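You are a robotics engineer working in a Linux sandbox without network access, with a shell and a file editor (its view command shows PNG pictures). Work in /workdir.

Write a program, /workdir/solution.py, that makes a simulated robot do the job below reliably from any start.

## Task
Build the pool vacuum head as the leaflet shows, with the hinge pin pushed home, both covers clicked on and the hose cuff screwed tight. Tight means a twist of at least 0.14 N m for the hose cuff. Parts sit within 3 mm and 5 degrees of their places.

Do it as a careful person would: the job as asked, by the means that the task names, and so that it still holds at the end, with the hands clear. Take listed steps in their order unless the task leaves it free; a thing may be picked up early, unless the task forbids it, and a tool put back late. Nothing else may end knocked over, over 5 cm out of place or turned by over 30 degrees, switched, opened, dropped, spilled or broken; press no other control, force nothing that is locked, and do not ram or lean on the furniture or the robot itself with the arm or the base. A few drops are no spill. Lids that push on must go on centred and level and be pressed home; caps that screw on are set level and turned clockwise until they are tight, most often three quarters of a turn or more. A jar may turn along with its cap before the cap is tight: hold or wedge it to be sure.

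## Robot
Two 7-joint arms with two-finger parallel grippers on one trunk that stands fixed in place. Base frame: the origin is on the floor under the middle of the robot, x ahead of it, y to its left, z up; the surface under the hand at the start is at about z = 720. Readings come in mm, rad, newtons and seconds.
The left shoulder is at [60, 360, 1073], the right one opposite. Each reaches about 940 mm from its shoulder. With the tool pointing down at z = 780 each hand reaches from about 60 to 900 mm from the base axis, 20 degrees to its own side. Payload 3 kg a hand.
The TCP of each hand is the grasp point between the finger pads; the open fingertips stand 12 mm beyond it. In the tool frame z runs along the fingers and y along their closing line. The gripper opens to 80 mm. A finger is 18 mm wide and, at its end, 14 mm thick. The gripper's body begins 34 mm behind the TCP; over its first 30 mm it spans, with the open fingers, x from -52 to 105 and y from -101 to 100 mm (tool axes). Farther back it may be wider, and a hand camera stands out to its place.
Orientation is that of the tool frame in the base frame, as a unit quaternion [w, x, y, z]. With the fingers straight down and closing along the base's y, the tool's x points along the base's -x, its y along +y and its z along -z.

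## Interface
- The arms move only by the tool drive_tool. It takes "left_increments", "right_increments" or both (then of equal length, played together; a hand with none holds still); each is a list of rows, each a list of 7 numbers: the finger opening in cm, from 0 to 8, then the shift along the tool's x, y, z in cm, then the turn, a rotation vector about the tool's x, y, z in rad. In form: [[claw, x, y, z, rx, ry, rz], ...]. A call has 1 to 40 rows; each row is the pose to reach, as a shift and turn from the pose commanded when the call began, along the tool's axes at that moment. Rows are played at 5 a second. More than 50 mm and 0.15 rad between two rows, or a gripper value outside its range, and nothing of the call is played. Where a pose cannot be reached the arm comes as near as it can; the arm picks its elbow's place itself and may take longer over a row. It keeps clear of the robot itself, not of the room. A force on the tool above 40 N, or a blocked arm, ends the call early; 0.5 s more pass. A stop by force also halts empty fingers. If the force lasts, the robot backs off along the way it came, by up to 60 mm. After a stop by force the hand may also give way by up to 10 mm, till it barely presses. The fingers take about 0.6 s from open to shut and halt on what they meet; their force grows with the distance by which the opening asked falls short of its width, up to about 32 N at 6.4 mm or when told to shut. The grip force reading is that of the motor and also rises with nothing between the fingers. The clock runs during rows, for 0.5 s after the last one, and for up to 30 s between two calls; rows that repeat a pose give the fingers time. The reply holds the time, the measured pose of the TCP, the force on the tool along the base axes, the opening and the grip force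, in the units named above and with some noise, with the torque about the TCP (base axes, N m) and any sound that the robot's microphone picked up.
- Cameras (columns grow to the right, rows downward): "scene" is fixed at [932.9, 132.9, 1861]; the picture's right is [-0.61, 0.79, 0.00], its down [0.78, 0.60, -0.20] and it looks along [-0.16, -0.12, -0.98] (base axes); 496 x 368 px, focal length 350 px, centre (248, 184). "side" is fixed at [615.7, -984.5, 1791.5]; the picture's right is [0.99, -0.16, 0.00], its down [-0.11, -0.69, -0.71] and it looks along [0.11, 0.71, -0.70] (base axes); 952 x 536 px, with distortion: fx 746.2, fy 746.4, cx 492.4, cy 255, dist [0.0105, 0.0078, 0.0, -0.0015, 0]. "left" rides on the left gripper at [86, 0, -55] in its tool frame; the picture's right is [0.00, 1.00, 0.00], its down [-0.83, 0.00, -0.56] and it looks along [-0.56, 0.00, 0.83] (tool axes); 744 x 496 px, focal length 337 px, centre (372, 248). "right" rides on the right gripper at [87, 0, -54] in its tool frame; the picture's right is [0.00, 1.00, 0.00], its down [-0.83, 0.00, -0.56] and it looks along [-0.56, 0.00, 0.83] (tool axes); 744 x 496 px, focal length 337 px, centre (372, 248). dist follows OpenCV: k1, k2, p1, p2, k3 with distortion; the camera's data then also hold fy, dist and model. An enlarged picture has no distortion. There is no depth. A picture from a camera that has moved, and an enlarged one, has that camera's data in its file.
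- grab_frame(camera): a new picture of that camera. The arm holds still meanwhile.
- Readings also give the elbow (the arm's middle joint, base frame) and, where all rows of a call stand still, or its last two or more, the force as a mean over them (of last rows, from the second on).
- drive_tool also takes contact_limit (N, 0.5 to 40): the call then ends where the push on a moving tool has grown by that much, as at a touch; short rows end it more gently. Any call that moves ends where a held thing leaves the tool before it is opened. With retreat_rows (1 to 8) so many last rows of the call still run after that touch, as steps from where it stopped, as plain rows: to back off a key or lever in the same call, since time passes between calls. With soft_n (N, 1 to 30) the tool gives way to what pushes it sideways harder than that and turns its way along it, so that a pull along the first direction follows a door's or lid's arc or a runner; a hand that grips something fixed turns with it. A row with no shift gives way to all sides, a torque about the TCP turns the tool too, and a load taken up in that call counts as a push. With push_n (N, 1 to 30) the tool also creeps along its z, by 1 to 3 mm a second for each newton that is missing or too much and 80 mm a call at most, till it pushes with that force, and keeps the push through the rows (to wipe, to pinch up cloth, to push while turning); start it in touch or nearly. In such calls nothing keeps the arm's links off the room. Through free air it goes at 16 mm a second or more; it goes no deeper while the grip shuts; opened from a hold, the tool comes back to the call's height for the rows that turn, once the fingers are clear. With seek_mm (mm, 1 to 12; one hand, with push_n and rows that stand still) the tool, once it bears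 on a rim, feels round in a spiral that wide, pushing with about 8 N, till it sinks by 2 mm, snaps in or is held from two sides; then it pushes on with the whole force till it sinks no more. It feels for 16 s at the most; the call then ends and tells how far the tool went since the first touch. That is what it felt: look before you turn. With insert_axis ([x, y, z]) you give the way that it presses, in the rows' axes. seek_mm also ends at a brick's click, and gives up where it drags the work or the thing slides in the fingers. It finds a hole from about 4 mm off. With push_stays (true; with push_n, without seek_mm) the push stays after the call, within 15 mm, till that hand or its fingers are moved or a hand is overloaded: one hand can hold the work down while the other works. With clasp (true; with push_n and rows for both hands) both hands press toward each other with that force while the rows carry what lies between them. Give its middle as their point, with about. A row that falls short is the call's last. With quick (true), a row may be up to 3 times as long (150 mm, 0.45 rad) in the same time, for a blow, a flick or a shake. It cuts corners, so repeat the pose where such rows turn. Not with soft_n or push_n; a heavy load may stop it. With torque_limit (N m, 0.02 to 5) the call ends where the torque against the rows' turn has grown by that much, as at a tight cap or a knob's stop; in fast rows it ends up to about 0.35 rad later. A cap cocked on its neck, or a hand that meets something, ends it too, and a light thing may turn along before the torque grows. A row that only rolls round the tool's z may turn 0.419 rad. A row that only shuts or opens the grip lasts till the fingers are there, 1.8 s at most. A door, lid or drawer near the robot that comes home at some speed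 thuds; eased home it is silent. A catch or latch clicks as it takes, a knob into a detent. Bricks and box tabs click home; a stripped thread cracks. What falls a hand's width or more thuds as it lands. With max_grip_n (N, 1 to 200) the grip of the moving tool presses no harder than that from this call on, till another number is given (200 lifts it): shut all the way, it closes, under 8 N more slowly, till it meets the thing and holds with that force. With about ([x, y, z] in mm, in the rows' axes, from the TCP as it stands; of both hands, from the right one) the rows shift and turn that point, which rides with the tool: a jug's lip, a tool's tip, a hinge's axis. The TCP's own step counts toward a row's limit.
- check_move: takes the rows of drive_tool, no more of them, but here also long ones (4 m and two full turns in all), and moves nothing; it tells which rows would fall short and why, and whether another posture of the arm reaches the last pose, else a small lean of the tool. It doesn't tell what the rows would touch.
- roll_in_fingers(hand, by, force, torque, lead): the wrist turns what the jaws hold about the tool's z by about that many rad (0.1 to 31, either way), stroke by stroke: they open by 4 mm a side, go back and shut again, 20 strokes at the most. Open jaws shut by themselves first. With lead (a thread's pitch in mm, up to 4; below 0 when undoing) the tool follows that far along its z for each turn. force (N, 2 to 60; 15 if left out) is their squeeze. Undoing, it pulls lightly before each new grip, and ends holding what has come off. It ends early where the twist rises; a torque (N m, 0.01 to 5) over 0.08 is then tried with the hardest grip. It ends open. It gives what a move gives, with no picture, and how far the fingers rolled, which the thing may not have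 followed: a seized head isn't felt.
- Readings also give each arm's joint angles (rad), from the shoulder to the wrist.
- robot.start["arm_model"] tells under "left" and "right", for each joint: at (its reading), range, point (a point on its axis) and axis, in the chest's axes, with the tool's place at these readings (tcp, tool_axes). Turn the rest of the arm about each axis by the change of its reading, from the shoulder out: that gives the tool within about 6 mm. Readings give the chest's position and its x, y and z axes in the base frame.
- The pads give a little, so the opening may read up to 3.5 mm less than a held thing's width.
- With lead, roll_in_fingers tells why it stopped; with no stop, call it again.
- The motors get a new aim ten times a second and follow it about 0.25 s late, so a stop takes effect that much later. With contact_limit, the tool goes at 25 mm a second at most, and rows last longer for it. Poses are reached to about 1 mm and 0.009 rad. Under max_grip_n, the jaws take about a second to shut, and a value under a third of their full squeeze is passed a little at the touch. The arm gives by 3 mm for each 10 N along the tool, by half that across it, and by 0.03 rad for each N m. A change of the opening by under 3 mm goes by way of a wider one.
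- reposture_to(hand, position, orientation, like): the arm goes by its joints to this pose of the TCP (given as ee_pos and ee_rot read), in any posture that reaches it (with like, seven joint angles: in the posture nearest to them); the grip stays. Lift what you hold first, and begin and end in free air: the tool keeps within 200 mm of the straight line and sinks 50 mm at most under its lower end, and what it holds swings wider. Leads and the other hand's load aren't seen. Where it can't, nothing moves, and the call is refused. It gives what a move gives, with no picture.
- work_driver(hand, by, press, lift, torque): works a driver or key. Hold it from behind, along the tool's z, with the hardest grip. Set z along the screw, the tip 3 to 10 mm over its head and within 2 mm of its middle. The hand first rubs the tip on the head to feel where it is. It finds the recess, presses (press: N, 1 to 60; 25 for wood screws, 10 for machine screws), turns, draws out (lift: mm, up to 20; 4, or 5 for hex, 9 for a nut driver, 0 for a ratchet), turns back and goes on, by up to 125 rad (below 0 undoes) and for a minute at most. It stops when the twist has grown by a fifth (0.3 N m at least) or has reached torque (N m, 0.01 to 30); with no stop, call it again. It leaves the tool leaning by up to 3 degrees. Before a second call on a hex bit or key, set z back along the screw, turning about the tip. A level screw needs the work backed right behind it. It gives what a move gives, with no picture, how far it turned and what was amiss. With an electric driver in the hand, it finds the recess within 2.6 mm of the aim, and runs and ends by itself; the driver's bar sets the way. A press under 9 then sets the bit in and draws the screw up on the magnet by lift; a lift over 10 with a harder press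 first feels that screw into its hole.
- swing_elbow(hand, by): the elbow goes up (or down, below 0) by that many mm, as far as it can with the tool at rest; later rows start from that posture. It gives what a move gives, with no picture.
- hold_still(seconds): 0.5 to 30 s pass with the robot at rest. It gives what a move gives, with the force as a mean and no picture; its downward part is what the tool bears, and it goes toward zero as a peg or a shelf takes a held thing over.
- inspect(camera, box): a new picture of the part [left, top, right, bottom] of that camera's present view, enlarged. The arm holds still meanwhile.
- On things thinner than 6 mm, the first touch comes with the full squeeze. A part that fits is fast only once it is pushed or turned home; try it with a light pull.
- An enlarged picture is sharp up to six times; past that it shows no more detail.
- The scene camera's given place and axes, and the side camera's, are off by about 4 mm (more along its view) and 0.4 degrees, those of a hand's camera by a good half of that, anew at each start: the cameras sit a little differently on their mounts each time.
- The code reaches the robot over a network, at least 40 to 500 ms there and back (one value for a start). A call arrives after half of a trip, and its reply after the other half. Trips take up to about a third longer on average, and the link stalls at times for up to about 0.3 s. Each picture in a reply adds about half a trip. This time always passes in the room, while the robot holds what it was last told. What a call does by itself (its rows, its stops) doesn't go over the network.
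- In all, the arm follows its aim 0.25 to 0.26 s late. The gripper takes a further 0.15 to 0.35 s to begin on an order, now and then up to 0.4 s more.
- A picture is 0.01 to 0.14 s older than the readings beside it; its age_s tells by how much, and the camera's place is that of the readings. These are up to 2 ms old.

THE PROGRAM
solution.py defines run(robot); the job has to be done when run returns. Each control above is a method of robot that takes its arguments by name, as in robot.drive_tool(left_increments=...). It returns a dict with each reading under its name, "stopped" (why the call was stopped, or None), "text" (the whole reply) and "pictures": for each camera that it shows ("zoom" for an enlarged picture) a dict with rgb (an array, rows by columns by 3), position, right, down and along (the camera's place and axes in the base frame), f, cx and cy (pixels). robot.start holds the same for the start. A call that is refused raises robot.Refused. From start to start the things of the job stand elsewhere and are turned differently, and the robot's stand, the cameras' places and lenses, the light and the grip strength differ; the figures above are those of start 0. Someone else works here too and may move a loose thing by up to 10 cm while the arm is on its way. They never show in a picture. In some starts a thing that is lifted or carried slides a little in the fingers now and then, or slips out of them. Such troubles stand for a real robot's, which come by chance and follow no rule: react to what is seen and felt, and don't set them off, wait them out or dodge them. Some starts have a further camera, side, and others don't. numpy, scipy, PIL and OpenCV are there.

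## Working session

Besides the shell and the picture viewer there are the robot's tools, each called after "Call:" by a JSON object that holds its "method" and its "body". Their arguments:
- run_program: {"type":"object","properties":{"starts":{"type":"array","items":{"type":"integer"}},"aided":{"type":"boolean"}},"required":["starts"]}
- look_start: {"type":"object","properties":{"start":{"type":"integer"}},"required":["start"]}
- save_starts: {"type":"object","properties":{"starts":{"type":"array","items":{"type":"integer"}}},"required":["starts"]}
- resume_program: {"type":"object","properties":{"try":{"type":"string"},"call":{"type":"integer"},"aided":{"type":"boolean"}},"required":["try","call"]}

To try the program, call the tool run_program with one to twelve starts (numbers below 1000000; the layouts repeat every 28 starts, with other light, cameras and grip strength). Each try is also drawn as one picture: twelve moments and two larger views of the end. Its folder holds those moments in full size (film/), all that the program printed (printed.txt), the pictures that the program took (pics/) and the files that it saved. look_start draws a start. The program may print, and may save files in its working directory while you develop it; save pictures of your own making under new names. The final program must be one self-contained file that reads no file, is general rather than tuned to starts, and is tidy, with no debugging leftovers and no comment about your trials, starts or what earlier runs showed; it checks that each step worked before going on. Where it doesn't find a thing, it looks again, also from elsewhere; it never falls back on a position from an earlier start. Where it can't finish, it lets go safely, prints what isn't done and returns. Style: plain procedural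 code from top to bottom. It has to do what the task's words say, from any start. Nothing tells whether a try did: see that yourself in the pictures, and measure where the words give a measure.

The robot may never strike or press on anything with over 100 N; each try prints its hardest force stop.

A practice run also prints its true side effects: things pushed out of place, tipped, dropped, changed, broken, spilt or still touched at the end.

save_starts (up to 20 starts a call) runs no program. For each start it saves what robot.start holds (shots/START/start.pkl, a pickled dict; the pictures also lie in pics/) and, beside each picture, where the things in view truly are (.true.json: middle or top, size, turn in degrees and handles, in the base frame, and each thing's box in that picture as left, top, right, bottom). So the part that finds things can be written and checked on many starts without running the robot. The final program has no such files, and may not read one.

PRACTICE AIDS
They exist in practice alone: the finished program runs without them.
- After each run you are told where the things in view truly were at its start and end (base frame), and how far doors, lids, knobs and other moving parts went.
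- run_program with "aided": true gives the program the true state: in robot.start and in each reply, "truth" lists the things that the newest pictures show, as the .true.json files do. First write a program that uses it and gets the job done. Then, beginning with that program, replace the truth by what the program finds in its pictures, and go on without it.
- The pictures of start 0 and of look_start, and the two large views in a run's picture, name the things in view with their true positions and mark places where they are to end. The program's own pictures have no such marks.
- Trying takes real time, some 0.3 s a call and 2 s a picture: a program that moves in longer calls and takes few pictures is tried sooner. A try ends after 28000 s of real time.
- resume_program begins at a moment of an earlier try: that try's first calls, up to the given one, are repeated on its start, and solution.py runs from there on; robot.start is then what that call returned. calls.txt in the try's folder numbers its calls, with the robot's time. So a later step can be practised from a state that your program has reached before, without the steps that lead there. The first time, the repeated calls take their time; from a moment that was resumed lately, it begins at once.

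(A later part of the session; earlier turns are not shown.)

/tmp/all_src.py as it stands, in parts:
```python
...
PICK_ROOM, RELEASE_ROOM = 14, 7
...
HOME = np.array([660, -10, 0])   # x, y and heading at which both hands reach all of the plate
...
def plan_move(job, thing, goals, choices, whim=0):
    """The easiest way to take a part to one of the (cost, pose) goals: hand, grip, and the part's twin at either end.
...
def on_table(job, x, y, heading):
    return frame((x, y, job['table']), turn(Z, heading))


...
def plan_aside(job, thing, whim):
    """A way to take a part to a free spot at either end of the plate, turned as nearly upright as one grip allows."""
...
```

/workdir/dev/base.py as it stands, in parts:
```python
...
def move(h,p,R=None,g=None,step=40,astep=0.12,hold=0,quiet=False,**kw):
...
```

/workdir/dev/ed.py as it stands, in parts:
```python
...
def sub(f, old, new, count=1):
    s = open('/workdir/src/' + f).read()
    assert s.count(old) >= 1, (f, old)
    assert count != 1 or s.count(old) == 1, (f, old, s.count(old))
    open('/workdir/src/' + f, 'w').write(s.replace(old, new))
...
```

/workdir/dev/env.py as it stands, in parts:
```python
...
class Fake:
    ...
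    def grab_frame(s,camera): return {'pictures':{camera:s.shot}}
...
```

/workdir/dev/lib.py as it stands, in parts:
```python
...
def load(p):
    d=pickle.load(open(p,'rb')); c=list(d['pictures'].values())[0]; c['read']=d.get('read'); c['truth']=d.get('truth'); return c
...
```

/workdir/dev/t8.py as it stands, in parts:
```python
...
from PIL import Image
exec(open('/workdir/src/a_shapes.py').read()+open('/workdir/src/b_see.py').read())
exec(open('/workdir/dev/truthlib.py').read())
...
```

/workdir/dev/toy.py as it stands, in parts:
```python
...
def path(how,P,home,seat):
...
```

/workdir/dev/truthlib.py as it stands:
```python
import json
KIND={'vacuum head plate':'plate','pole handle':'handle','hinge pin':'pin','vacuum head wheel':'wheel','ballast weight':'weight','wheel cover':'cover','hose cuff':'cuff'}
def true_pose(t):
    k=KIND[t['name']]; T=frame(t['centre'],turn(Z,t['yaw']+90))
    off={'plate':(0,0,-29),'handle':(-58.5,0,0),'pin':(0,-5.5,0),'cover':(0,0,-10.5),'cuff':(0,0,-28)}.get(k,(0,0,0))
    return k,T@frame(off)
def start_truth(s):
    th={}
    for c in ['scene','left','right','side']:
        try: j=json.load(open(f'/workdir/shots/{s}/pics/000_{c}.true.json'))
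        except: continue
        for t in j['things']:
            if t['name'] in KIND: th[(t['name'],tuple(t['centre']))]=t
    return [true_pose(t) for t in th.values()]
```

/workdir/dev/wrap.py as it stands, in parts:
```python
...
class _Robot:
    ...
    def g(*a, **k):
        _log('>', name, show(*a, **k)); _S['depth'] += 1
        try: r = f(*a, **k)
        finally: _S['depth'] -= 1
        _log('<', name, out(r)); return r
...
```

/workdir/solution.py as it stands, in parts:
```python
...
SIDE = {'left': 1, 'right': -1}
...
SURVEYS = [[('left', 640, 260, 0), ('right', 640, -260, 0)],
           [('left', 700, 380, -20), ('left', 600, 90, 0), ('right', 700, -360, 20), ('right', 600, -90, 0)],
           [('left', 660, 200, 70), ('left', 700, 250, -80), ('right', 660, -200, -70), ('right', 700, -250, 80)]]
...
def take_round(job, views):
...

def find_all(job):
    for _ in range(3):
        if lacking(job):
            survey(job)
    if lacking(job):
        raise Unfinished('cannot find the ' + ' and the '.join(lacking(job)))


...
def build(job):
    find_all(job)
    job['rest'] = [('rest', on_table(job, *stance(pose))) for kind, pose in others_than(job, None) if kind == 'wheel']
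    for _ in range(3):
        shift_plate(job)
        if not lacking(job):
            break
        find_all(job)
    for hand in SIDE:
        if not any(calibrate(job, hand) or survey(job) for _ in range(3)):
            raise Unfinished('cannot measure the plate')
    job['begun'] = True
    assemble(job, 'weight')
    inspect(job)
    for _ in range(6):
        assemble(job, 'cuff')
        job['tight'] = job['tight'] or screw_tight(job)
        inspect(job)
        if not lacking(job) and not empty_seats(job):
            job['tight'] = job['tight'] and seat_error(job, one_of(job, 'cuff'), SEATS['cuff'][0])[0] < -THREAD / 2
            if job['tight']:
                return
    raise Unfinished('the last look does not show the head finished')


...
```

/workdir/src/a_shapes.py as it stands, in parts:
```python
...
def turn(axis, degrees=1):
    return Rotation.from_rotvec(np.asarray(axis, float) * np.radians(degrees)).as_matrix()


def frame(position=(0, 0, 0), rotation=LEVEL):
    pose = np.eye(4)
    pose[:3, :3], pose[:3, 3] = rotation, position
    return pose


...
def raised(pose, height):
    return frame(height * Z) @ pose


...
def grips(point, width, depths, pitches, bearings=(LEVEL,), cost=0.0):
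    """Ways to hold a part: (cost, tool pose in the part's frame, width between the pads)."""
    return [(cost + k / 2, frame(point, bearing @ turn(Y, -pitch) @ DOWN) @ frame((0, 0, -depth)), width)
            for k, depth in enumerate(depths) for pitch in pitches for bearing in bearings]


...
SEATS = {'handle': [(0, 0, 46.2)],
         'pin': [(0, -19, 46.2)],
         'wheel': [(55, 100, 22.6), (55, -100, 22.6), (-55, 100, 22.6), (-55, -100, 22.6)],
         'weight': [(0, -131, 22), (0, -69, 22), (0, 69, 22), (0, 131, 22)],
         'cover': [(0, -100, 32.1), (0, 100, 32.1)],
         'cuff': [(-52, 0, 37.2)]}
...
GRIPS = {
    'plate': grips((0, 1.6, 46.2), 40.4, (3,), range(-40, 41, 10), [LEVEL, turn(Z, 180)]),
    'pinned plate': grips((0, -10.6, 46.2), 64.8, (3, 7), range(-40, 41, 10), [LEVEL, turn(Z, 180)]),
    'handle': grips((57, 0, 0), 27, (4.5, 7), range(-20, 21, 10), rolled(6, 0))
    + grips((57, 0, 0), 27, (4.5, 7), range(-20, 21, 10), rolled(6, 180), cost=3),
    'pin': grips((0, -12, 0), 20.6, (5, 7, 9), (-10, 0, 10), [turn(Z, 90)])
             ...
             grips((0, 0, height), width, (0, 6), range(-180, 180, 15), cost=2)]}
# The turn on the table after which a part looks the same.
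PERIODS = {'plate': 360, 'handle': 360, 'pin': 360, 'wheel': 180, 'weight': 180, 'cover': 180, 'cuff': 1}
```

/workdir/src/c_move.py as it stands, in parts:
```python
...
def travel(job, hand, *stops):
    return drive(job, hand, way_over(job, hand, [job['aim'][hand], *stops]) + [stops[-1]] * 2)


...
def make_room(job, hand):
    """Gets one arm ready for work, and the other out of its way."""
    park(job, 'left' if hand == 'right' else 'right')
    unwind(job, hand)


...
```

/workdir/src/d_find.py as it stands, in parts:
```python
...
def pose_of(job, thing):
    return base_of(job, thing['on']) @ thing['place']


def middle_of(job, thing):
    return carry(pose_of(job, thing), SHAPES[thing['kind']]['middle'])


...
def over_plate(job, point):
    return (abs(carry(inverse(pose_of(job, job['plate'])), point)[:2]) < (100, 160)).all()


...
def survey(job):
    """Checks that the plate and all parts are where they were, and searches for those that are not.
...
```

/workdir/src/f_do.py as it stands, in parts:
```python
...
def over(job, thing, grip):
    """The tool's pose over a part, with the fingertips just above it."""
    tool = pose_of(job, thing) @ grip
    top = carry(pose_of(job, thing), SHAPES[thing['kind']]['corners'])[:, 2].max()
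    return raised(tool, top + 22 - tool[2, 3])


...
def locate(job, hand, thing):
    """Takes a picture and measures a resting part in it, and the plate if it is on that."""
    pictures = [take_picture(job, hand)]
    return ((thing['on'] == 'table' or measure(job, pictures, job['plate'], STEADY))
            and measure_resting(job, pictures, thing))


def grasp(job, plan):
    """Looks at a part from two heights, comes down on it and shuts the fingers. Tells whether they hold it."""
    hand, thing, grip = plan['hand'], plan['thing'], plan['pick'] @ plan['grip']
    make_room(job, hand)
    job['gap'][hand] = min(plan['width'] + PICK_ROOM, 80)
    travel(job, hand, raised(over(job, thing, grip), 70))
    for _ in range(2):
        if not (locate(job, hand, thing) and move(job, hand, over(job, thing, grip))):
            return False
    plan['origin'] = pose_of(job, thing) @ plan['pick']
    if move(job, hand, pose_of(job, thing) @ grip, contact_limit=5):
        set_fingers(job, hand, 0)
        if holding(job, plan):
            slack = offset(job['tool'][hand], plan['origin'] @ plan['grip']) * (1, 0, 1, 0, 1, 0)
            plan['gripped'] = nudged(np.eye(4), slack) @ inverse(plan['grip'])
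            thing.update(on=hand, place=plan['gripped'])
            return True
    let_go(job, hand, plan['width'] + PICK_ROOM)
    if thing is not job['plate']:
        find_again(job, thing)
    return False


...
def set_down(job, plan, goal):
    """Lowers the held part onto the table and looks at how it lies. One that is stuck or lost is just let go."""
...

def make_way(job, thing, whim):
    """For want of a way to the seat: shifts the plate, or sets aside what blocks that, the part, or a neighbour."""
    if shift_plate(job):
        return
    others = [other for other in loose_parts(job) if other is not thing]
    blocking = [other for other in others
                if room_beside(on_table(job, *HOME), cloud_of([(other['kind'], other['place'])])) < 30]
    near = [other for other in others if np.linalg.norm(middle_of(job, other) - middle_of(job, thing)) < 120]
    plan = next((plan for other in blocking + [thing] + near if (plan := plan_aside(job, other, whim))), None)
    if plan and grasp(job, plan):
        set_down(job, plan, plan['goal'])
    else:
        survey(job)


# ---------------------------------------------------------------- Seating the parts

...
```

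View /workdir/m1.png

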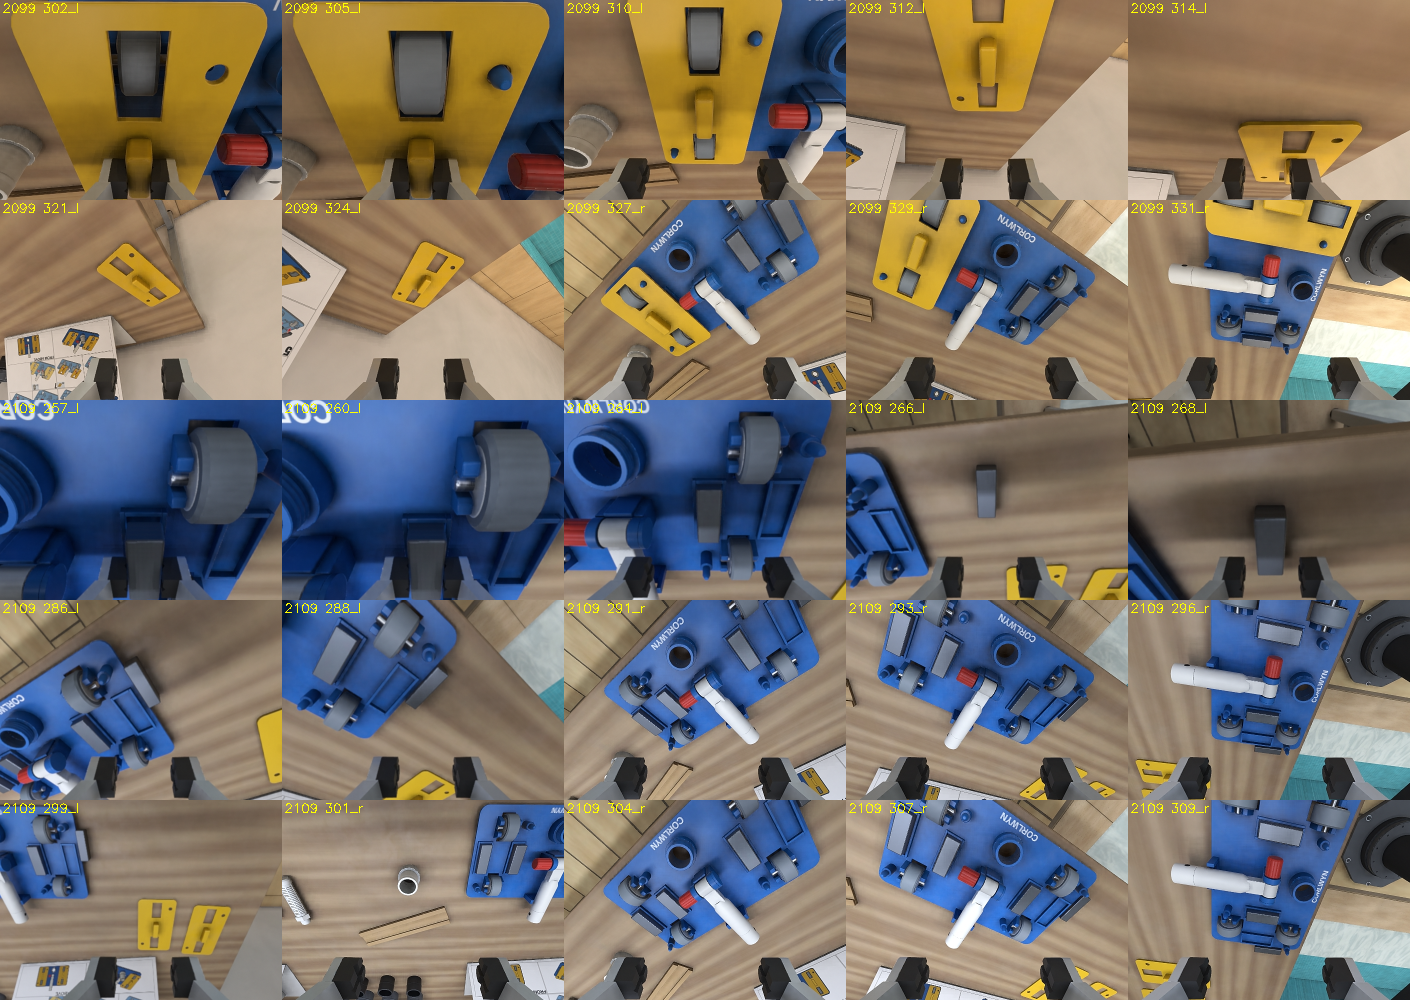

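View /workdir/runs/046_start2099/film.png

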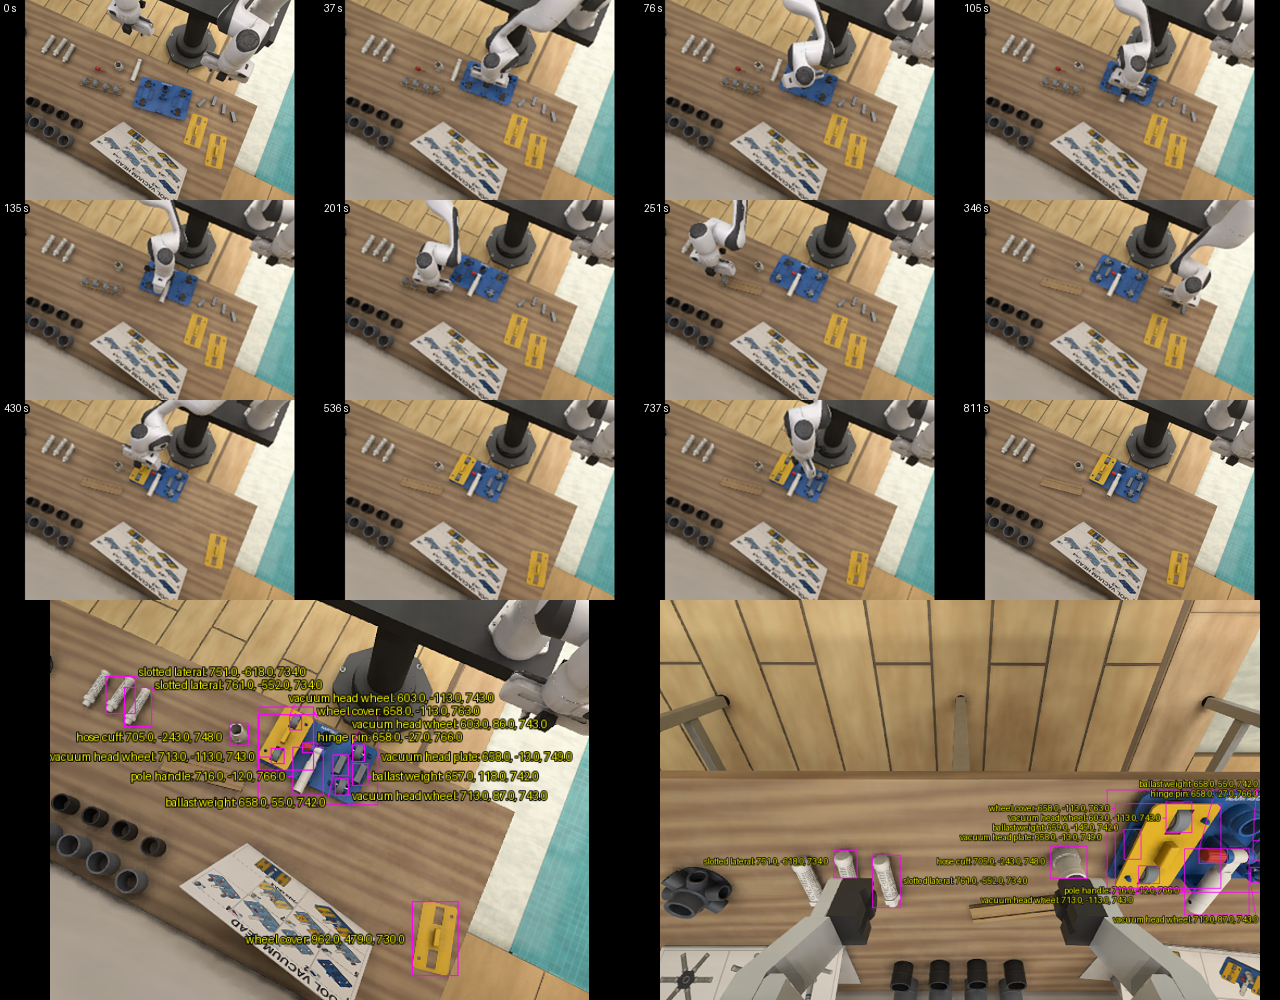

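```bash
cd /workdir && sed -n 24,264p solution.py; ls dev dev/*/ | head -120
```

```text
# ---------------------------------------------------------------- Frames

def turn(axis, degrees=1):
    return Rotation.from_rotvec(np.asarray(axis, float) * np.radians(degrees)).as_matrix()


def frame(position=(0, 0, 0), rotation=LEVEL):
    pose = np.eye(4)
    pose[:3, :3], pose[:3, 3] = rotation, position
    return pose


def spin(axis, degrees):
    return frame(rotation=turn(axis, degrees))


def raised(pose, height):
    return frame(height * Z) @ pose


def carry(pose, points):
    return np.asarray(points, float) @ pose[:3, :3].T + pose[:3, 3]


def inverse(pose):
    return frame(-pose[:3, :3].T @ pose[:3, 3], pose[:3, :3].T)


def unit(vectors):
    return vectors / (np.linalg.norm(vectors, axis=-1, keepdims=True) + 1e-12)


def offset(start, end):
    """The shift and the rotation vector that lead from one pose to another, along the axes of the first."""
    step = inverse(start) @ end
    return np.r_[step[:3, 3], Rotation.from_matrix(step[:3, :3]).as_rotvec(degrees=True)]


def nudged(pose, step):
    return pose @ frame(step[:3], turn(step[3:]))


def apart(start, end):
    """The distance and the angle between two poses."""
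    return np.linalg.norm(offset(start, end).reshape(2, 3), axis=1)


# ---------------------------------------------------------------- Shapes: convex pieces, and points along their edges

def new_shape(spacing):
    return {'spacing': spacing, 'points': [], 'tangents': [], 'cones': [], 'hulls': []}


def add_line(shape, a, b):
    count = max(1, round(np.linalg.norm(b - a) / shape['spacing']))
    shape['points'] += list(a + np.outer((np.arange(count) + 0.5) / count, b - a))
    shape['tangents'] += [unit(b - a)] * count


def add_loop(shape, corners):
    for a, b in zip(corners, np.roll(corners, 1, 0)):
        add_line(shape, a, b)


def spokes(axis, count):
    first = unit(np.cross(axis, Z if abs(axis[2]) < 0.9 else X))
    angles = np.arange(count) * 2 * np.pi / count
    return np.outer(np.cos(angles), first) + np.outer(np.sin(angles), np.cross(axis, first))


def add_ring(shape, centre, axis, radius):
    out = spokes(axis, max(8, round(2 * np.pi * radius / shape['spacing'])))
    shape['points'] += list(np.asarray(centre) + radius * out)
    shape['tangents'] += list(np.cross(axis, out))


def add_prism(shape, corners, sweep, edges=True):
    corners = np.asarray(corners, float)
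    shape['hulls'].append(np.vstack([corners, corners + sweep]))
    if edges:
        add_loop(shape, corners)
        add_loop(shape, corners + sweep)
        for corner in corners:
            add_line(shape, corner, corner + sweep)


def rectangle(x0, x1, y0, y1, z):
    return np.array([[x0, y0, z], [x1, y0, z], [x1, y1, z], [x0, y1, z]], float)


def add_box(shape, x0, x1, y0, y1, z0, z1, edges=True):
    add_prism(shape, rectangle(x0, x1, y0, y1, z0), (z1 - z0) * Z, edges)


def add_lathe(shape, origin, axis, profile):
    """A round piece; the profile lists (distance along the axis, radius)."""
    for along, radius in profile:
        add_ring(shape, origin + along * axis, axis, radius)
    for (t0, r0), (t1, r1) in zip(profile, profile[1:]):
        if t1 > t0:
            a, b, out = origin + t0 * axis, origin + t1 * axis, spokes(axis, 16)
            shape['cones'].append((a, b, r0, r1))
            shape['hulls'].append(np.vstack([a + r0 * out, b + r1 * out]))


def add_sheet(shape, half_x, half_y, corner, z0, z1, windows):
    """A flat piece with round corners and a grid of windows (x0, x1, y0, y1)."""
    quarter = [(half_x - corner + corner * np.cos(a), half_y - corner + corner * np.sin(a))
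               for a in np.linspace(0, np.pi / 2, 5)]
    half = quarter + [(-x, y) for x, y in quarter[::-1]]
    rim = half + [(-x, -y) for x, y in half]
    for z in (z0, z1):
        add_loop(shape, np.array([(x, y, z) for x, y in rim]))
        for window in windows:
            add_loop(shape, rectangle(*window, z))
    xs = [-half_x, *sorted({x for window in windows for x in window[:2]}), half_x]
    ys = [-half_y, *sorted({y for window in windows for y in window[2:]}), half_y]
    for y0, y1 in zip(ys[::2], ys[1::2]):
        corners = [(x, y) for x, y in rim if y0 - 0.01 < y < y1 + 0.01]
        corners += [(x, y) for x in (-half_x, half_x) for y in (y0, y1) if abs(y) < half_y]
        add_prism(shape, [(x, y, z0) for x, y in corners], (z1 - z0) * Z, False)
    for (y0, y1), (x0, x1) in product(zip(ys[1::2], ys[2::2]), zip(xs[::2], xs[1::2])):
        add_box(shape, x0, x1, y0, y1, z0, z1, False)


def finish(shape):
    """Adds the pieces' bounding planes, their corners and a skin of points on their faces."""
    chance = np.random.default_rng(0)
    hulls = [ConvexHull(corners) for corners in shape['hulls']]
    triangles = np.vstack([hull.points[hull.simplices] for hull in hulls])
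    areas = np.linalg.norm(np.cross(triangles[:, 1] - triangles[:, 0], triangles[:, 2] - triangles[:, 0]), axis=1) / 2
    chosen = triangles[chance.choice(len(areas), int(areas.sum() / (2 * shape['spacing']) ** 2), p=areas / areas.sum())]
    shape['skin'] = np.einsum('nk,nkj->nj', chance.dirichlet((1, 1, 1), len(chosen)), chosen)
    shape['planes'] = [np.unique(hull.equations.round(4), axis=0) for hull in hulls]
    shape['points'], shape['tangents'] = np.array(shape['points']), np.array(shape['tangents'])
    shape['corners'] = np.vstack(shape['hulls'])
    shape['middle'] = (shape['corners'].min(0) + shape['corners'].max(0)) / 2
    shape['radius'] = np.linalg.norm(shape['corners'] - shape['middle'], axis=1).max()
    return shape


def plate_shape():
    """The origin is on the table under the middle; x runs from the port to the handle's rest."""
    shape, top = new_shape(3), 14.1
    slots = list(product((-55, 55), (-100, 100)))
    add_sheet(shape, 90, 150, 14, 9.3, top, [(x - 23.6, x + 23.6, y - 11.3, y + 11.3) for x, y in slots])
    prong = [(4.6, top), (17.75, top), (12, 31.9), (6.25, 31.9), (4.6, 28.8)]
    for (x, y), side in product(slots, (-1, 1)):
        add_box(shape, x - 4.6, x + 4.6, y + side * 11.3, y + side * 18, top, 18.5)
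        for end in (-1, 1):
            add_prism(shape, [(x + end * along, y + side * 11.3, z) for along, z in prong], side * 6.7 * Y)
    for y in (-131, -69, 69, 131):
        for side in (-1, 1):
            add_box(shape, -31.7, 31.7, y + side * 11, y + side * 13.65, top, 19.9, False)
            add_box(shape, side * 29, side * 31.7, y - 13.65, y + 13.65, top, 19.9, False)
        for z, (half_x, half_y) in product((top, 19.9), ((29, 11), (31.7, 13.65))):
            add_loop(shape, rectangle(-half_x, half_x, y - half_y, y + half_y, z))
    for peg in ((-60, -67, 0), (60, -133, 0), (60, 67, 0), (-60, 133, 0)):
        add_lathe(shape, peg, Z, [(top, 6.45), (32.1, 6.45), (32.1, 3.95), (41, 3.95), (44.9, 2.2)])
    add_lathe(shape, (-52, 0, 0), Z, [(top, 21), (29.7, 21), (29.7, 17.76), (41.2, 17.76), (41.2, 14.5)])
    add_lathe(shape, (0, 0, 46.2), Y, [(-18.5, 4.5), (-18.5, 12), (-11, 12)])
    add_lathe(shape, (0, 0, 46.2), Y, [(11, 12), (21.7, 12)])
    for side in (-1, 1):
        add_box(shape, -11.8, 11.8, side * 11, side * 18.5, top, 44, False)
        add_box(shape, 78.4, 87.7, side * 14.7, side * 19.3, top, 43.9)
    add_box(shape, -14.3, 11.7, -11, 11, top, 34.9)
    add_box(shape, -14.3, -12, -11, 11, 34.9, 41, False)
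    add_box(shape, 78.4, 87.7, -14.7, 14.7, top, 32.3)
    return finish(shape)


def handle_shape():
    """The origin is the middle of the eye; x runs along the tube and y through the eye."""
    shape = new_shape(2)
    add_lathe(shape, (0, 0, 0), Y, [(-10, 6.2), (-10, 11), (10, 11), (10, 6.2)])
    add_box(shape, 7, 34, -10, 10, -6.5, 6.5)
    add_lathe(shape, (0, 0, 0), X, [(28, 9), (40, 13.5), (103, 13.5), (128, 13.5)])
    return finish(shape)


def pin_shape():
    """The origin is where the head meets the shaft, which runs along y."""
    shape = new_shape(1.5)
    add_lathe(shape, (0, 0, 0), Y, [(-24, 9.2), (-22.3, 10.4), (0, 10.4), (0, 3.9), (32, 3.9), (35, 2.3)])
    return finish(shape)


def wheel_shape():
    shape = new_shape(2)
    half = [(8, 22), (10, 20), (10, 16), (10, 4), (19, 4)]
    add_lathe(shape, (0, 0, 0), Y, [(-along, radius) for along, radius in half[::-1]] + half)
    return finish(shape)


def weight_shape():
    shape = new_shape(2)
    add_box(shape, -27.8, 27.8, -9.8, 9.8, -7.8, 7.8)
    return finish(shape)


def cover_shape():
    """The origin is the middle of the underside."""
    shape = new_shape(3)
    add_sheet(shape, 86, 46, 9.5, 0, 4, [(x - 22.5, x + 22.5, -11.6, 11.6) for x in (-55, 55)])
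    for end in (-1, 1):
        add_ring(shape, (end * 60, -end * 33, 4), Z, 4.7)
    add_box(shape, -21.5, 21.5, -7, 7, 4, 21)
    return finish(shape)


def cuff_shape():
    """The origin is the middle of the nut's mouth."""
    shape = new_shape(2)
    add_lathe(shape, (0, 0, 0), Z, [(0, 23), (17.5, 23), (17.5, 19), (45, 19.3), (56, 19), (56, 15.45)])
    return finish(shape)


def rest_shape():
    """The length of the wooden rest that lies under one wheel."""
    shape = new_shape(1.5)
    add_box(shape, -26, 26, -30, 30, 0, 10)
    return finish(shape)


@lru_cache
def hand_shape(gap):
    """The gripper in its tool frame: fingers, body, the box on its back, camera and wrist."""
    shape = new_shape(20)
    for side in (-1, 1):
        add_box(shape, -9, 9, side * gap / 2, side * (gap / 2 + 14), -10, 12)
        root = [(6, -8), (14, -4), (28, -27), (28, -40), (12, -40)]
        add_prism(shape, [(-10.5, side * (gap / 2 + out), z) for out, z in root], 21 * X)
    add_box(shape, -24, 24, -101, 101, -105, -35)
    add_box(shape, -53, -24, -19, 19, -105, -48)
    add_prism(shape, [(24, -15, -90), (96, -15, -45), (107, -15, -67), (24, -15, -110)], 30 * Y)
    add_box(shape, -50, 50, -90, 90, -240, -105)
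    return finish(shape)


SHAPES = {'plate': plate_shape(), 'handle': handle_shape(), 'pin': pin_shape(), 'wheel': wheel_shape(),
          'weight': weight_shape(), 'cover': cover_shape(), 'cuff': cuff_shape(), 'rest': rest_shape()}
dev:
aside.py
b0.png
b6.txt
b7.txt
base.py
before.py
bench.py
bench.sh
bench1.txt
bench2.txt
bench3.txt
bench4.txt
bench5.txt
brief.sh
cad.py
case.py
cases.pkl
cases.py
cases_old.pkl
collect1.py
colours.py
drift.py
drops.py
e1.py
e10.py
e11.py
e12.py
e13.py
e2.py
e3.py
e4.py
e5.py
e6.py
e7.py
e8.py
e9.py
ed.py
ehead.py
env.py
exp_drop.py
exp_drop2.py
first.py
fitlib.py
follow.py
geo.py
h0.png
h1.png
h2.png
h3.png
held.py
held2.py
k0.png
k1.png
k2.png
k3.png
lib.py
mk.sh
mkresume.py
moved.py
o0.png
o1.png
o2.png
o3.png
o4.png
o5.png
o6.png
o7.png
o8.png
o9.png
odd.sh
part.sh
pc.png
pinf.py
plan_after.txt
plan_all.py
plan_before.txt
pushes.py
r1.py
reach.py
searches.py
settle.py
sheet.py
sheet2.py
show.py
solution_034.py
solution_038clean.py
solution_039.py
solution_044.py
spots.py
src_039
steps.py
story.sh
t1.py
t2.py
t3.py
t4.py
t5.py
t6.py
t7.py
t8.py
tables.py
tailer.sh
toy.py
toy_plan.py
toy_plan.sh
toy_poses.pkl
toy_poses.py
tp0.txt
tp1.txt
truthlib.py
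v0.png
v1.png
v1.py
v2.png
v2.py
v3.png
v4.png
v5.png
v6.png
```

View /workdir/m0.png

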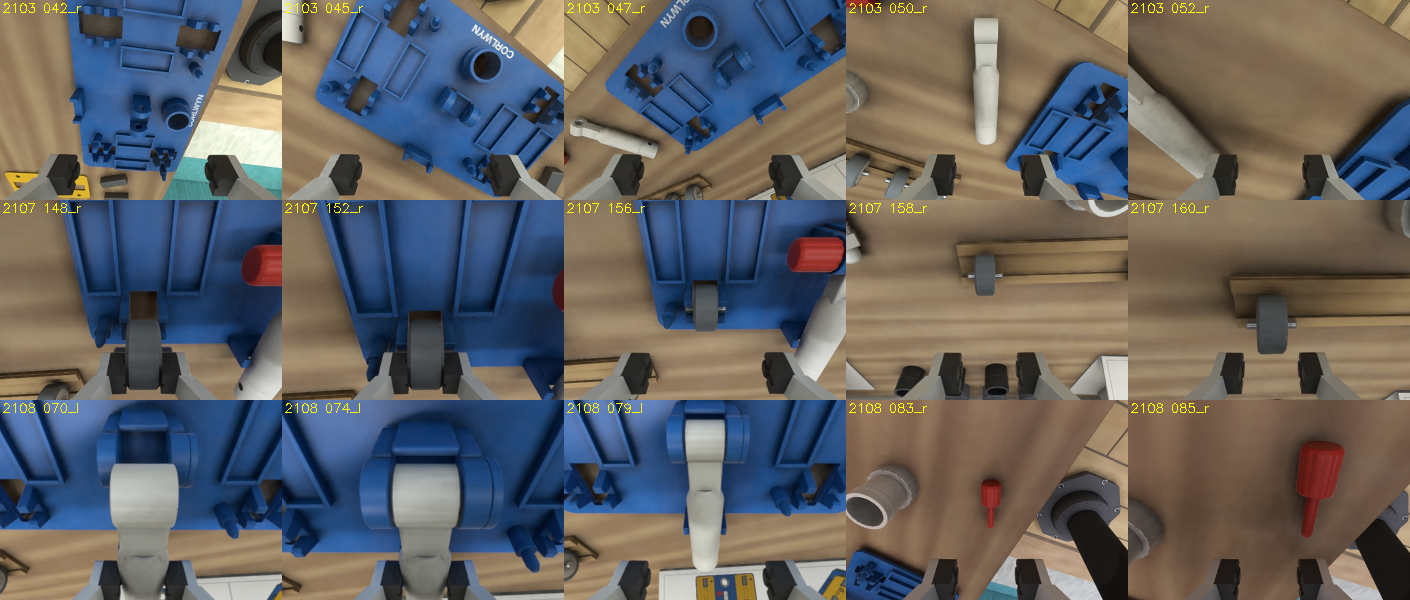

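```bash
cd /workdir && cp -r src dev/src_044 && cat dev/mkresume.py dev/env.py && python - <<'EOF'
exec(open('/workdir/dev/ed.py').read())
sub('d_find.py', "< (100, 160)).all()", "< (90, 150)).all()")
sub('a_shapes.py', """# The turn on the table after which""", """# The fingertips just over a cover's flat top, from where they can slide it along the table.
TOUCHES = [touch for x in (-72, 0, 72) for touch in
           grips((x, 29, 21), 0, (0,), range(-45, 46, 5), [turn(Z, heading) for heading in range(0, 360, 30)])]
# The turn on the table after which""")
sub('f_do.py', '''def grasp(job, plan):
    """Looks at a part from two heights, comes down on it and shuts the fingers. Tells whether they hold it."""
    hand, thing, grip = plan['hand'], plan['thing'], plan['pick'] @ plan['grip']
    make_room(job, hand)
    job['gap'][hand] = min(plan['width'] + PICK_ROOM, 80)
    travel(job, hand, raised(over(job, thing, grip), 70))
    for _ in range(2):
        if not (locate(job, hand, thing) and move(job, hand, over(job, thing, grip))):
            return False
''', '''def approach(job, plan):
    """Brings the hand over a part, looking at it from two heights. Tells whether the part is still there."""
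    hand, thing, grip = plan['hand'], plan['thing'], plan['pick'] @ plan['grip']
    make_room(job, hand)
    job['gap'][hand] = min(plan['width'] + PICK_ROOM, 80)
    travel(job, hand, raised(over(job, thing, grip), 70))
    return all(locate(job, hand, thing) and move(job, hand, over(job, thing, grip)) for _ in range(2))


def grasp(job, plan):
    """Comes down on a part and shuts the fingers. Tells whether they hold it."""
    hand, thing, grip = plan['hand'], plan['thing'], plan['pick'] @ plan['grip']
    if not approach(job, plan):
        return False
''')
sub('f_do.py', '''def make_way(job, thing, whim):''', '''def draw_nearer(job, cover, whim):
    """Slides a cover that lies too far out to be gripped toward the robot, with the fingertips lightly on its top."""
    pull = frame(-80 * X)
    plan = plan_move(job, cover, [(0, pull @ pose_of(job, cover))], TOUCHES, whim)
    if plan and approach(job, plan):
        hand = plan['hand']
        if not move(job, hand, raised(pose_of(job, cover) @ plan['pick'] @ plan['grip'], -10), 2.5, contact_limit=3):
            move(job, hand, pull @ job['aim'][hand], 5, push_n=4, insert_axis=(-Z @ job['aim'][hand][:3, :3]).tolist())
        move(job, hand, raised(job['aim'][hand], 45), 15)


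def make_way(job, thing, whim):''')
sub('f_do.py', '''        set_down(job, plan, plan['goal'])
    else:
        survey(job)
''', '''        set_down(job, plan, plan['goal'])
        return
    if not plan and thing['kind'] == 'cover' and middle_of(job, thing)[0] > HOME[0] + 150:
        draw_nearer(job, thing, whim)
    survey(job)
''')
EOF
diff -r dev/src_044 src | head -80
```

```text
# mkresume.py RUN N FILE: solution.py that goes on from picture N of RUN with build() as defined in FILE
import sys,glob,base64,pickle
run,n,f=sys.argv[1],int(sys.argv[2]),sys.argv[3]
d=pickle.load(open(f'/workdir/runs/{run}/p{n:03d}.pkl','rb'))
src=''.join(open(x).read() for x in sorted(glob.glob('/workdir/src/[a-y]_*.py')))
src+='\n\nimport pickle as _p, base64 as _b\ndef begin(robot):\n    job=_p.loads(_b.b64decode(%r)); job["robot"]=robot; job["reading"]={**job["reading"], **robot.start}; return job\n'%base64.b64encode(pickle.dumps(d['job']))
src+=open(f).read()+open('/workdir/dev/wrap.py').read()
open('/workdir/solution.py','w').write(src); print('call',d['call'])
import pickle,time,json,sys,glob,os
from PIL import Image
SRC=''.join(open(f).read() for f in sorted(glob.glob('/workdir/src/[a-y]_*.py')))
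exec(compile(SRC,'/tmp/all_src.py','exec')); open('/tmp/all_src.py','w').write(SRC)
exec(open('/workdir/dev/truthlib.py').read())
np.set_printoptions(suppress=True,precision=2,linewidth=200)
def given(shot): return frame(shot['position'],Rotation.from_matrix(np.c_[shot['right'],shot['down'],shot['along']]).as_matrix())
class Fake:
    def __init__(s,start): s.start=start
    def grab_frame(s,camera): return {'pictures':{camera:s.shot}}
def replay(job,hand,shot,read):
    job['robot'].shot=shot; job['reading']=read; p=take_picture(job,hand); p['rgb']=shot['rgb']; return p
def draw(pic,things,scale=2,colors=None):
    im=cv2.resize(np.ascontiguousarray(pic['rgb']),None,fx=scale,fy=scale,interpolation=cv2.INTER_CUBIC)
    for i,t in enumerate(things):
        pts,_=visible_edges(pic,t['kind'],t['pose'],t.get('others',[]))
        c=t.get('c',(0,255,0))
        for u,v in ((project(pic,carry(t['pose'],pts))+0.5)*scale-0.5): cv2.circle(im,(int(u*8+.5),int(v*8+.5)),6,c,-1,cv2.LINE_AA,3)
        if 'label' in t and len(pts):
            u,v=project(pic,carry(t['pose'],SHAPES[t['kind']]['middle']))*scale; cv2.putText(im,t['label'],(int(u),int(v)),0,.45,(255,255,0),1,cv2.LINE_AA)
    return im
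def err(kind,pose,truths):
    best=None
    m=SHAPES[kind]['middle']
    for k,T in truths:
        if k!=kind: continue
        d=carry(pose,m)-carry(T,m)
        if kind in AXES: a=np.degrees(np.arccos(min(1,abs((pose[:3,:3]@AXES[kind])@(T[:3,:3]@AXES[kind])))))
        else: a=min(apart(pose@t,T)[1] for t in TWINS[kind])
        if best is None or np.linalg.norm(d)<np.linalg.norm(best[0]): best=(d,a)
    return best
def load_pic(run,n):
    d=pickle.load(open(f'{run}/p{n:03d}.pkl','rb')); job=d['job']; job['robot']=Fake(None)
    shot=dict(d['shot'],rgb=cv2.imread(f'{run}/p{n:03d}.png')[...,::-1].copy())
    pic=replay(job,d['hand'],shot,job['reading']); pic['truth']=d['truth']; pic['call']=d['call']
    return job,pic
def fits(run): return pickle.load(open(f'{run}/fits.pkl','rb'))
diff -r dev/src_044/a_shapes.py src/a_shapes.py
332a333,335
> # The fingertips just over a cover's flat top, from where they can slide it along the table.
> TOUCHES = [touch for x in (-72, 0, 72) for touch in
>            grips((x, 29, 21), 0, (0,), range(-45, 46, 5), [turn(Z, heading) for heading in range(0, 360, 30)])]
diff -r dev/src_044/d_find.py src/d_find.py
70c70
<     return (abs(carry(inverse(pose_of(job, job['plate'])), point)[:2]) < (100, 160)).all()
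---
>     return (abs(carry(inverse(pose_of(job, job['plate'])), point)[:2]) < (90, 150)).all()
diff -r dev/src_044/f_do.py src/f_do.py
31,32c31,32
< def grasp(job, plan):
<     """Looks at a part from two heights, comes down on it and shuts the fingers. Tells whether they hold it."""
---
> def approach(job, plan):
>     """Brings the hand over a part, looking at it from two heights. Tells whether the part is still there."""
37,39c37,44
<     for _ in range(2):
<         if not (locate(job, hand, thing) and move(job, hand, over(job, thing, grip))):
<             return False
---
>     return all(locate(job, hand, thing) and move(job, hand, over(job, thing, grip)) for _ in range(2))
> 
> 
> def grasp(job, plan):
>     """Comes down on a part and shuts the fingers. Tells whether they hold it."""
>     hand, thing, grip = plan['hand'], plan['thing'], plan['pick'] @ plan['grip']
>     if not approach(job, plan):
>         return False
111a117,127
> def draw_nearer(job, cover, whim):
>     """Slides a cover that lies too far out to be gripped toward the robot, with the fingertips lightly on its top."""
>     pull = frame(-80 * X)
>     plan = plan_move(job, cover, [(0, pull @ pose_of(job, cover))], TOUCHES, whim)
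>     if plan and approach(job, plan):
>         hand = plan['hand']
>         if not move(job, hand, raised(pose_of(job, cover) @ plan['pick'] @ plan['grip'], -10), 2.5, contact_limit=3):
>             move(job, hand, pull @ job['aim'][hand], 5, push_n=4, insert_axis=(-Z @ job['aim'][hand][:3, :3]).tolist())
>         move(job, hand, raised(job['aim'][hand], 45), 15)
> 
> 
123,124c139,142
<     else:
<         survey(job)
---
>         return
>     if not plan and thing['kind'] == 'cover' and middle_of(job, thing)[0] > HOME[0] + 150:
>         draw_nearer(job, thing, whim)
>     survey(job)
```

```bash
cd /workdir && cat > dev/far.py <<'EOF'
exec(open('/workdir/dev/env.py').read())
from multiprocessing import Pool
import copy
base=pickle.load(open('/workdir/runs/045_start2088/p030.pkl','rb'))['job']
def state(upto, skip):
    job=copy.deepcopy(base); job['plate']['place']=on_table(job,658,-12,0); job['plate']['on']='table'; job['things']=[job['plate']]
    for kind,seats in SEATS.items():
        for s in seats:
            if (kind,s)!=skip: job['things'].append({'kind':kind,'on':'plate','place':frame(s),'pressed':True})
        if kind==upto: break
    return job
def far(a):
    x,y,h=a; job=state('cover',('cover',SEATS['cover'][1])); c={'kind':'cover','on':'table','place':on_table(job,x,y,h)}; job['things'].append(c)
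    goal=pose_of(job,job['plate'])@frame(SEATS['cover'][1]); t=time.time()
    if plan_move(job,c,[(0,goal)],GRIPS['cover']): return 'G'
    if plan_aside(job,c,0): return 'A'
    t=time.time(); p=plan_move(job,c,[(0,frame(-80*X)@c['place'])],TOUCHES)
    return ('d%02d'%np.degrees(np.arccos(-p['grip'][2,2])) if p else '---')+('!' if time.time()-t>5 else '')
if __name__=='__main__':
  with Pool(os.cpu_count()) as P:
    for y in (220,300,380,460,510):
        for h in (-25,0,25):
            xs=range(880,1021,20); print(y,h,' '.join('%d:%-4s'%(x,r) for x,r in zip(xs,P.map(far,[(x,y,h) for x in xs]))),flush=True)
EOF
nproc; OMP_NUM_THREADS=1 timeout 550 python dev/far.py
```

```text
2
220 -25 880:G    900:A    920:A    940:d15  960:d24  980:d29  1000:---  1020:--- 
220 0 880:G    900:A    920:A    940:d20  960:d24  980:d29  1000:---  1020:--- 
220 25 880:G    900:A    920:A    940:d20  960:d24  980:d29  1000:---  1020:--- 
300 -25 880:G    900:G    920:A    940:d15  960:d20  980:d24  1000:d34  1020:--- 
300 0 880:G    900:G    920:A    940:A    960:d20  980:d24  1000:d39  1020:--- 
300 25 880:G    900:G    920:A    940:d15  960:d20  980:d24  1000:d34  1020:--- 
380 -25 880:G    900:G    920:A    940:A    960:d19  980:d24  1000:d34  1020:--- 
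380 0 880:G    900:G    920:A    940:A    960:d20  980:d24  1000:d39  1020:--- 
380 25 880:G    900:G    920:A    940:A    960:d20  980:d24  1000:d34  1020:--- 
460 -25 880:G    900:G    920:A    940:d14  960:d19  980:d24  1000:d39  1020:--- 
460 0 880:G    900:G    920:A    940:d15  960:d20  980:d29  1000:d39  1020:--- 
460 25 880:G    900:G    920:A    940:d15  960:d20  980:d24  1000:d45  1020:--- 
510 -25 880:G    900:A    920:d09  940:d14  960:d24  980:d29  1000:---  1020:--- 
510 0 880:G    900:A    920:A    940:d15  960:d24  980:d29  1000:---  1020:--- 
510 25 880:G    900:A    920:A    940:d15  960:d24  980:d29  1000:---  1020:--- 
```

```bash
cd /workdir && cat > dev/mkmid.py <<'EOF'
# mkmid.py X Y HEADING N: solution.py that goes on from a plate at X Y HEADING with the first N seats filled
import sys,glob
x,y,h,n=map(float,sys.argv[1:5])
src=''.join(open(f).read() for f in sorted(glob.glob('/workdir/src/[a-y]_*.py')))
i=src.index("    find_all(job)\n    job['rest']"); j=src.index("    for hand in SIDE:\n        if not any(calibrate")
src=src[:i]+"    for hand in SIDE:\n        move(job, hand, raised(job['aim'][hand], 40))\n    take_round(job, SURVEYS[0])\n"+src[j:]
src+='''

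_b0 = begin
def begin(robot):
    class R: start = {**robot.hold_still(seconds=0.5), 'pictures': {h: robot.grab_frame(camera=h)['pictures'][h] for h in SIDE}}
    job = _b0(R); job['robot'] = robot; job['begun'] = True
    job['posture'] = {'left': [0.115, -0.113, 0.086, 2.482, 0.014, 0.773, 0.19], 'right': [0.26, 0.07, 0.089, 2.066, -0.007, 1.005, 0.353]}
    job['plate']['place'] = on_table(job, %f, %f, %f)
    job['things'] = [job['plate']] + [{'kind': k, 'on': 'plate', 'place': frame(s), 'pressed': True} for k in SEATS for s in SEATS[k]][:%d]
    return job
'''%(x,y,h,n)
open('/workdir/solution.py','w').write(src+open('/workdir/dev/wrap.py').read())
EOF
python - <<'EOF'
import glob,os
for run,pic in (('046_start2099','316'),('046_start2109','278')):
    fs=sorted(os.path.basename(f) for f in glob.glob('/workdir/runs/%s/pics/*.png'%run) if not os.path.basename(f).startswith('000'))
    k=next(i for i,f in enumerate(fs) if f.startswith(pic))
    L=open('/workdir/runs/%s/calls.txt'%run).read().split('\n'); g=[i for i,l in enumerate(L) if 'grab' in l]
    print(run,len(fs),len(g)); print('\n'.join(L[g[k]-12:g[k]+2]))
EOF
python dev/mkmid.py 658 -13 0 11
```

```text
046_start2099 153 153
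266 422.4 s drive_tool
267 425.0 s drive_tool
268 425.0 s grab_frame
269 427.0 s drive_tool
270 428.8 s drive_tool
271 430.4 s drive_tool
272 430.5 s grab_frame
273 435.1 s drive_tool
274 435.2 s grab_frame
275 436.6 s drive_tool
276 436.7 s grab_frame
277 440.6 s drive_tool
278 440.6 s grab_frame
279 443.3 s drive_tool
046_start2109 139 139
228 405.2 s drive_tool
229 405.4 s grab_frame
230 407.1 s drive_tool
231 407.4 s grab_frame
232 408.8 s drive_tool
233 410.7 s drive_tool
234 412.6 s drive_tool
235 414.3 s drive_tool
236 416.7 s drive_tool
237 418.7 s drive_tool
238 420.7 s drive_tool
239 423.2 s drive_tool
240 423.4 s grab_frame
241 426.2 s drive_tool
```

Call:
{"method": "resume_program", "body": {"try": "046_start2099", "call": 279, "aided": true}}

```text
start 2099: the program ran to its end; ended at 799 s after 180 calls; force stops 0; side effects: none; picture: runs/047_start2099/film.png
truly, at the start (base frame, mm): vacuum head plate middle [754.0, 59.0, 749.0], turned -79.0 degrees; pole handle middle [674.0, -149.0, 733.0], turned -82.0 degrees; hinge pin middle [765.0, -336.0, 730.0], turned -89.0 degrees; vacuum head wheel middle [829.0, -192.0, 748.0], turned -79.0 degrees; ballast weight middle [676.0, 449.0, 728.0], turned -55.0 degrees; vacuum head wheel middle [841.0, -251.0, 748.0], turned -79.0 degrees; ballast weight middle [660.0, 385.0, 728.0], turned -74.0 degrees; vacuum head wheel middle [850.0, -310.0, 748.0], turned -79.0 degrees; ballast weight middle [642.0, 321.0, 728.0], turned -85.0 degrees; vacuum head wheel middle [865.0, -369.0, 748.0], turned -79.0 degrees; ballast weight middle [682.0, 262.0, 728.0], turned -112.0 degrees; wheel cover middle [884.0, 436.0, 730.0], turned -77.0 degrees; wheel cover middle [835.0, 299.0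, 730.0], turned -82.0 degrees; hose cuff middle [705.0, -243.0, 748.0], turned -79.0 degrees; wheel rest middle [846.0, -281.0, 725.0], turned -79.0 degrees
truly, at the end (base frame, mm): vacuum head plate middle [661.0, -15.0, 749.0], turned -91.0 degrees; pole handle middle [719.0, -15.0, 766.0], turned -91.0 degrees; hinge pin middle [661.0, -29.0, 766.0], turned -90.0 degrees; vacuum head wheel middle [714.0, -116.0, 743.0], turned -91.0 degrees; ballast weight middle [660.0, -84.0, 742.0], turned -91.0 degrees; vacuum head wheel middle [718.0, 84.0, 743.0], turned -91.0 degrees; ballast weight middle [663.0, 117.0, 742.0], turned -92.0 degrees; vacuum head wheel middle [608.0, 85.0, 743.0], turned -91.0 degrees; ballast weight middle [662.0, 54.0, 742.0], turned -91.0 degrees; vacuum head wheel middle [604.0, -114.0, 743.0], turned -91.0 degrees; ballast weight middle [659.0, -147.0, 742.0], turned -91.0 degrees; wheel cover middle [663.0, 85.0, 763.0], turned -91.0 degrees; wheel cover middle [659.0, -115.0, 763.0], turned -91.0 degrees; hose cuff middle [609.0, -14.0, 778.0], turned 126.0 degrees; slotted lateral middle [761.0, -552.0, 734.0], turned -87.0 degrees; slotted lateral middle [751.0, -618.0, 734.0], turned -92.0 degrees
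pictures 56 calls 180 real 723 failed fits 3 {'drops': 0, 'surveys': 2, 'inspects': 4, 'installs': 3, 'aside': 1, 'pushes': 2, 'giveup': 0, 'short': 0, 'repost': 4, 'tumbled': 3}
```

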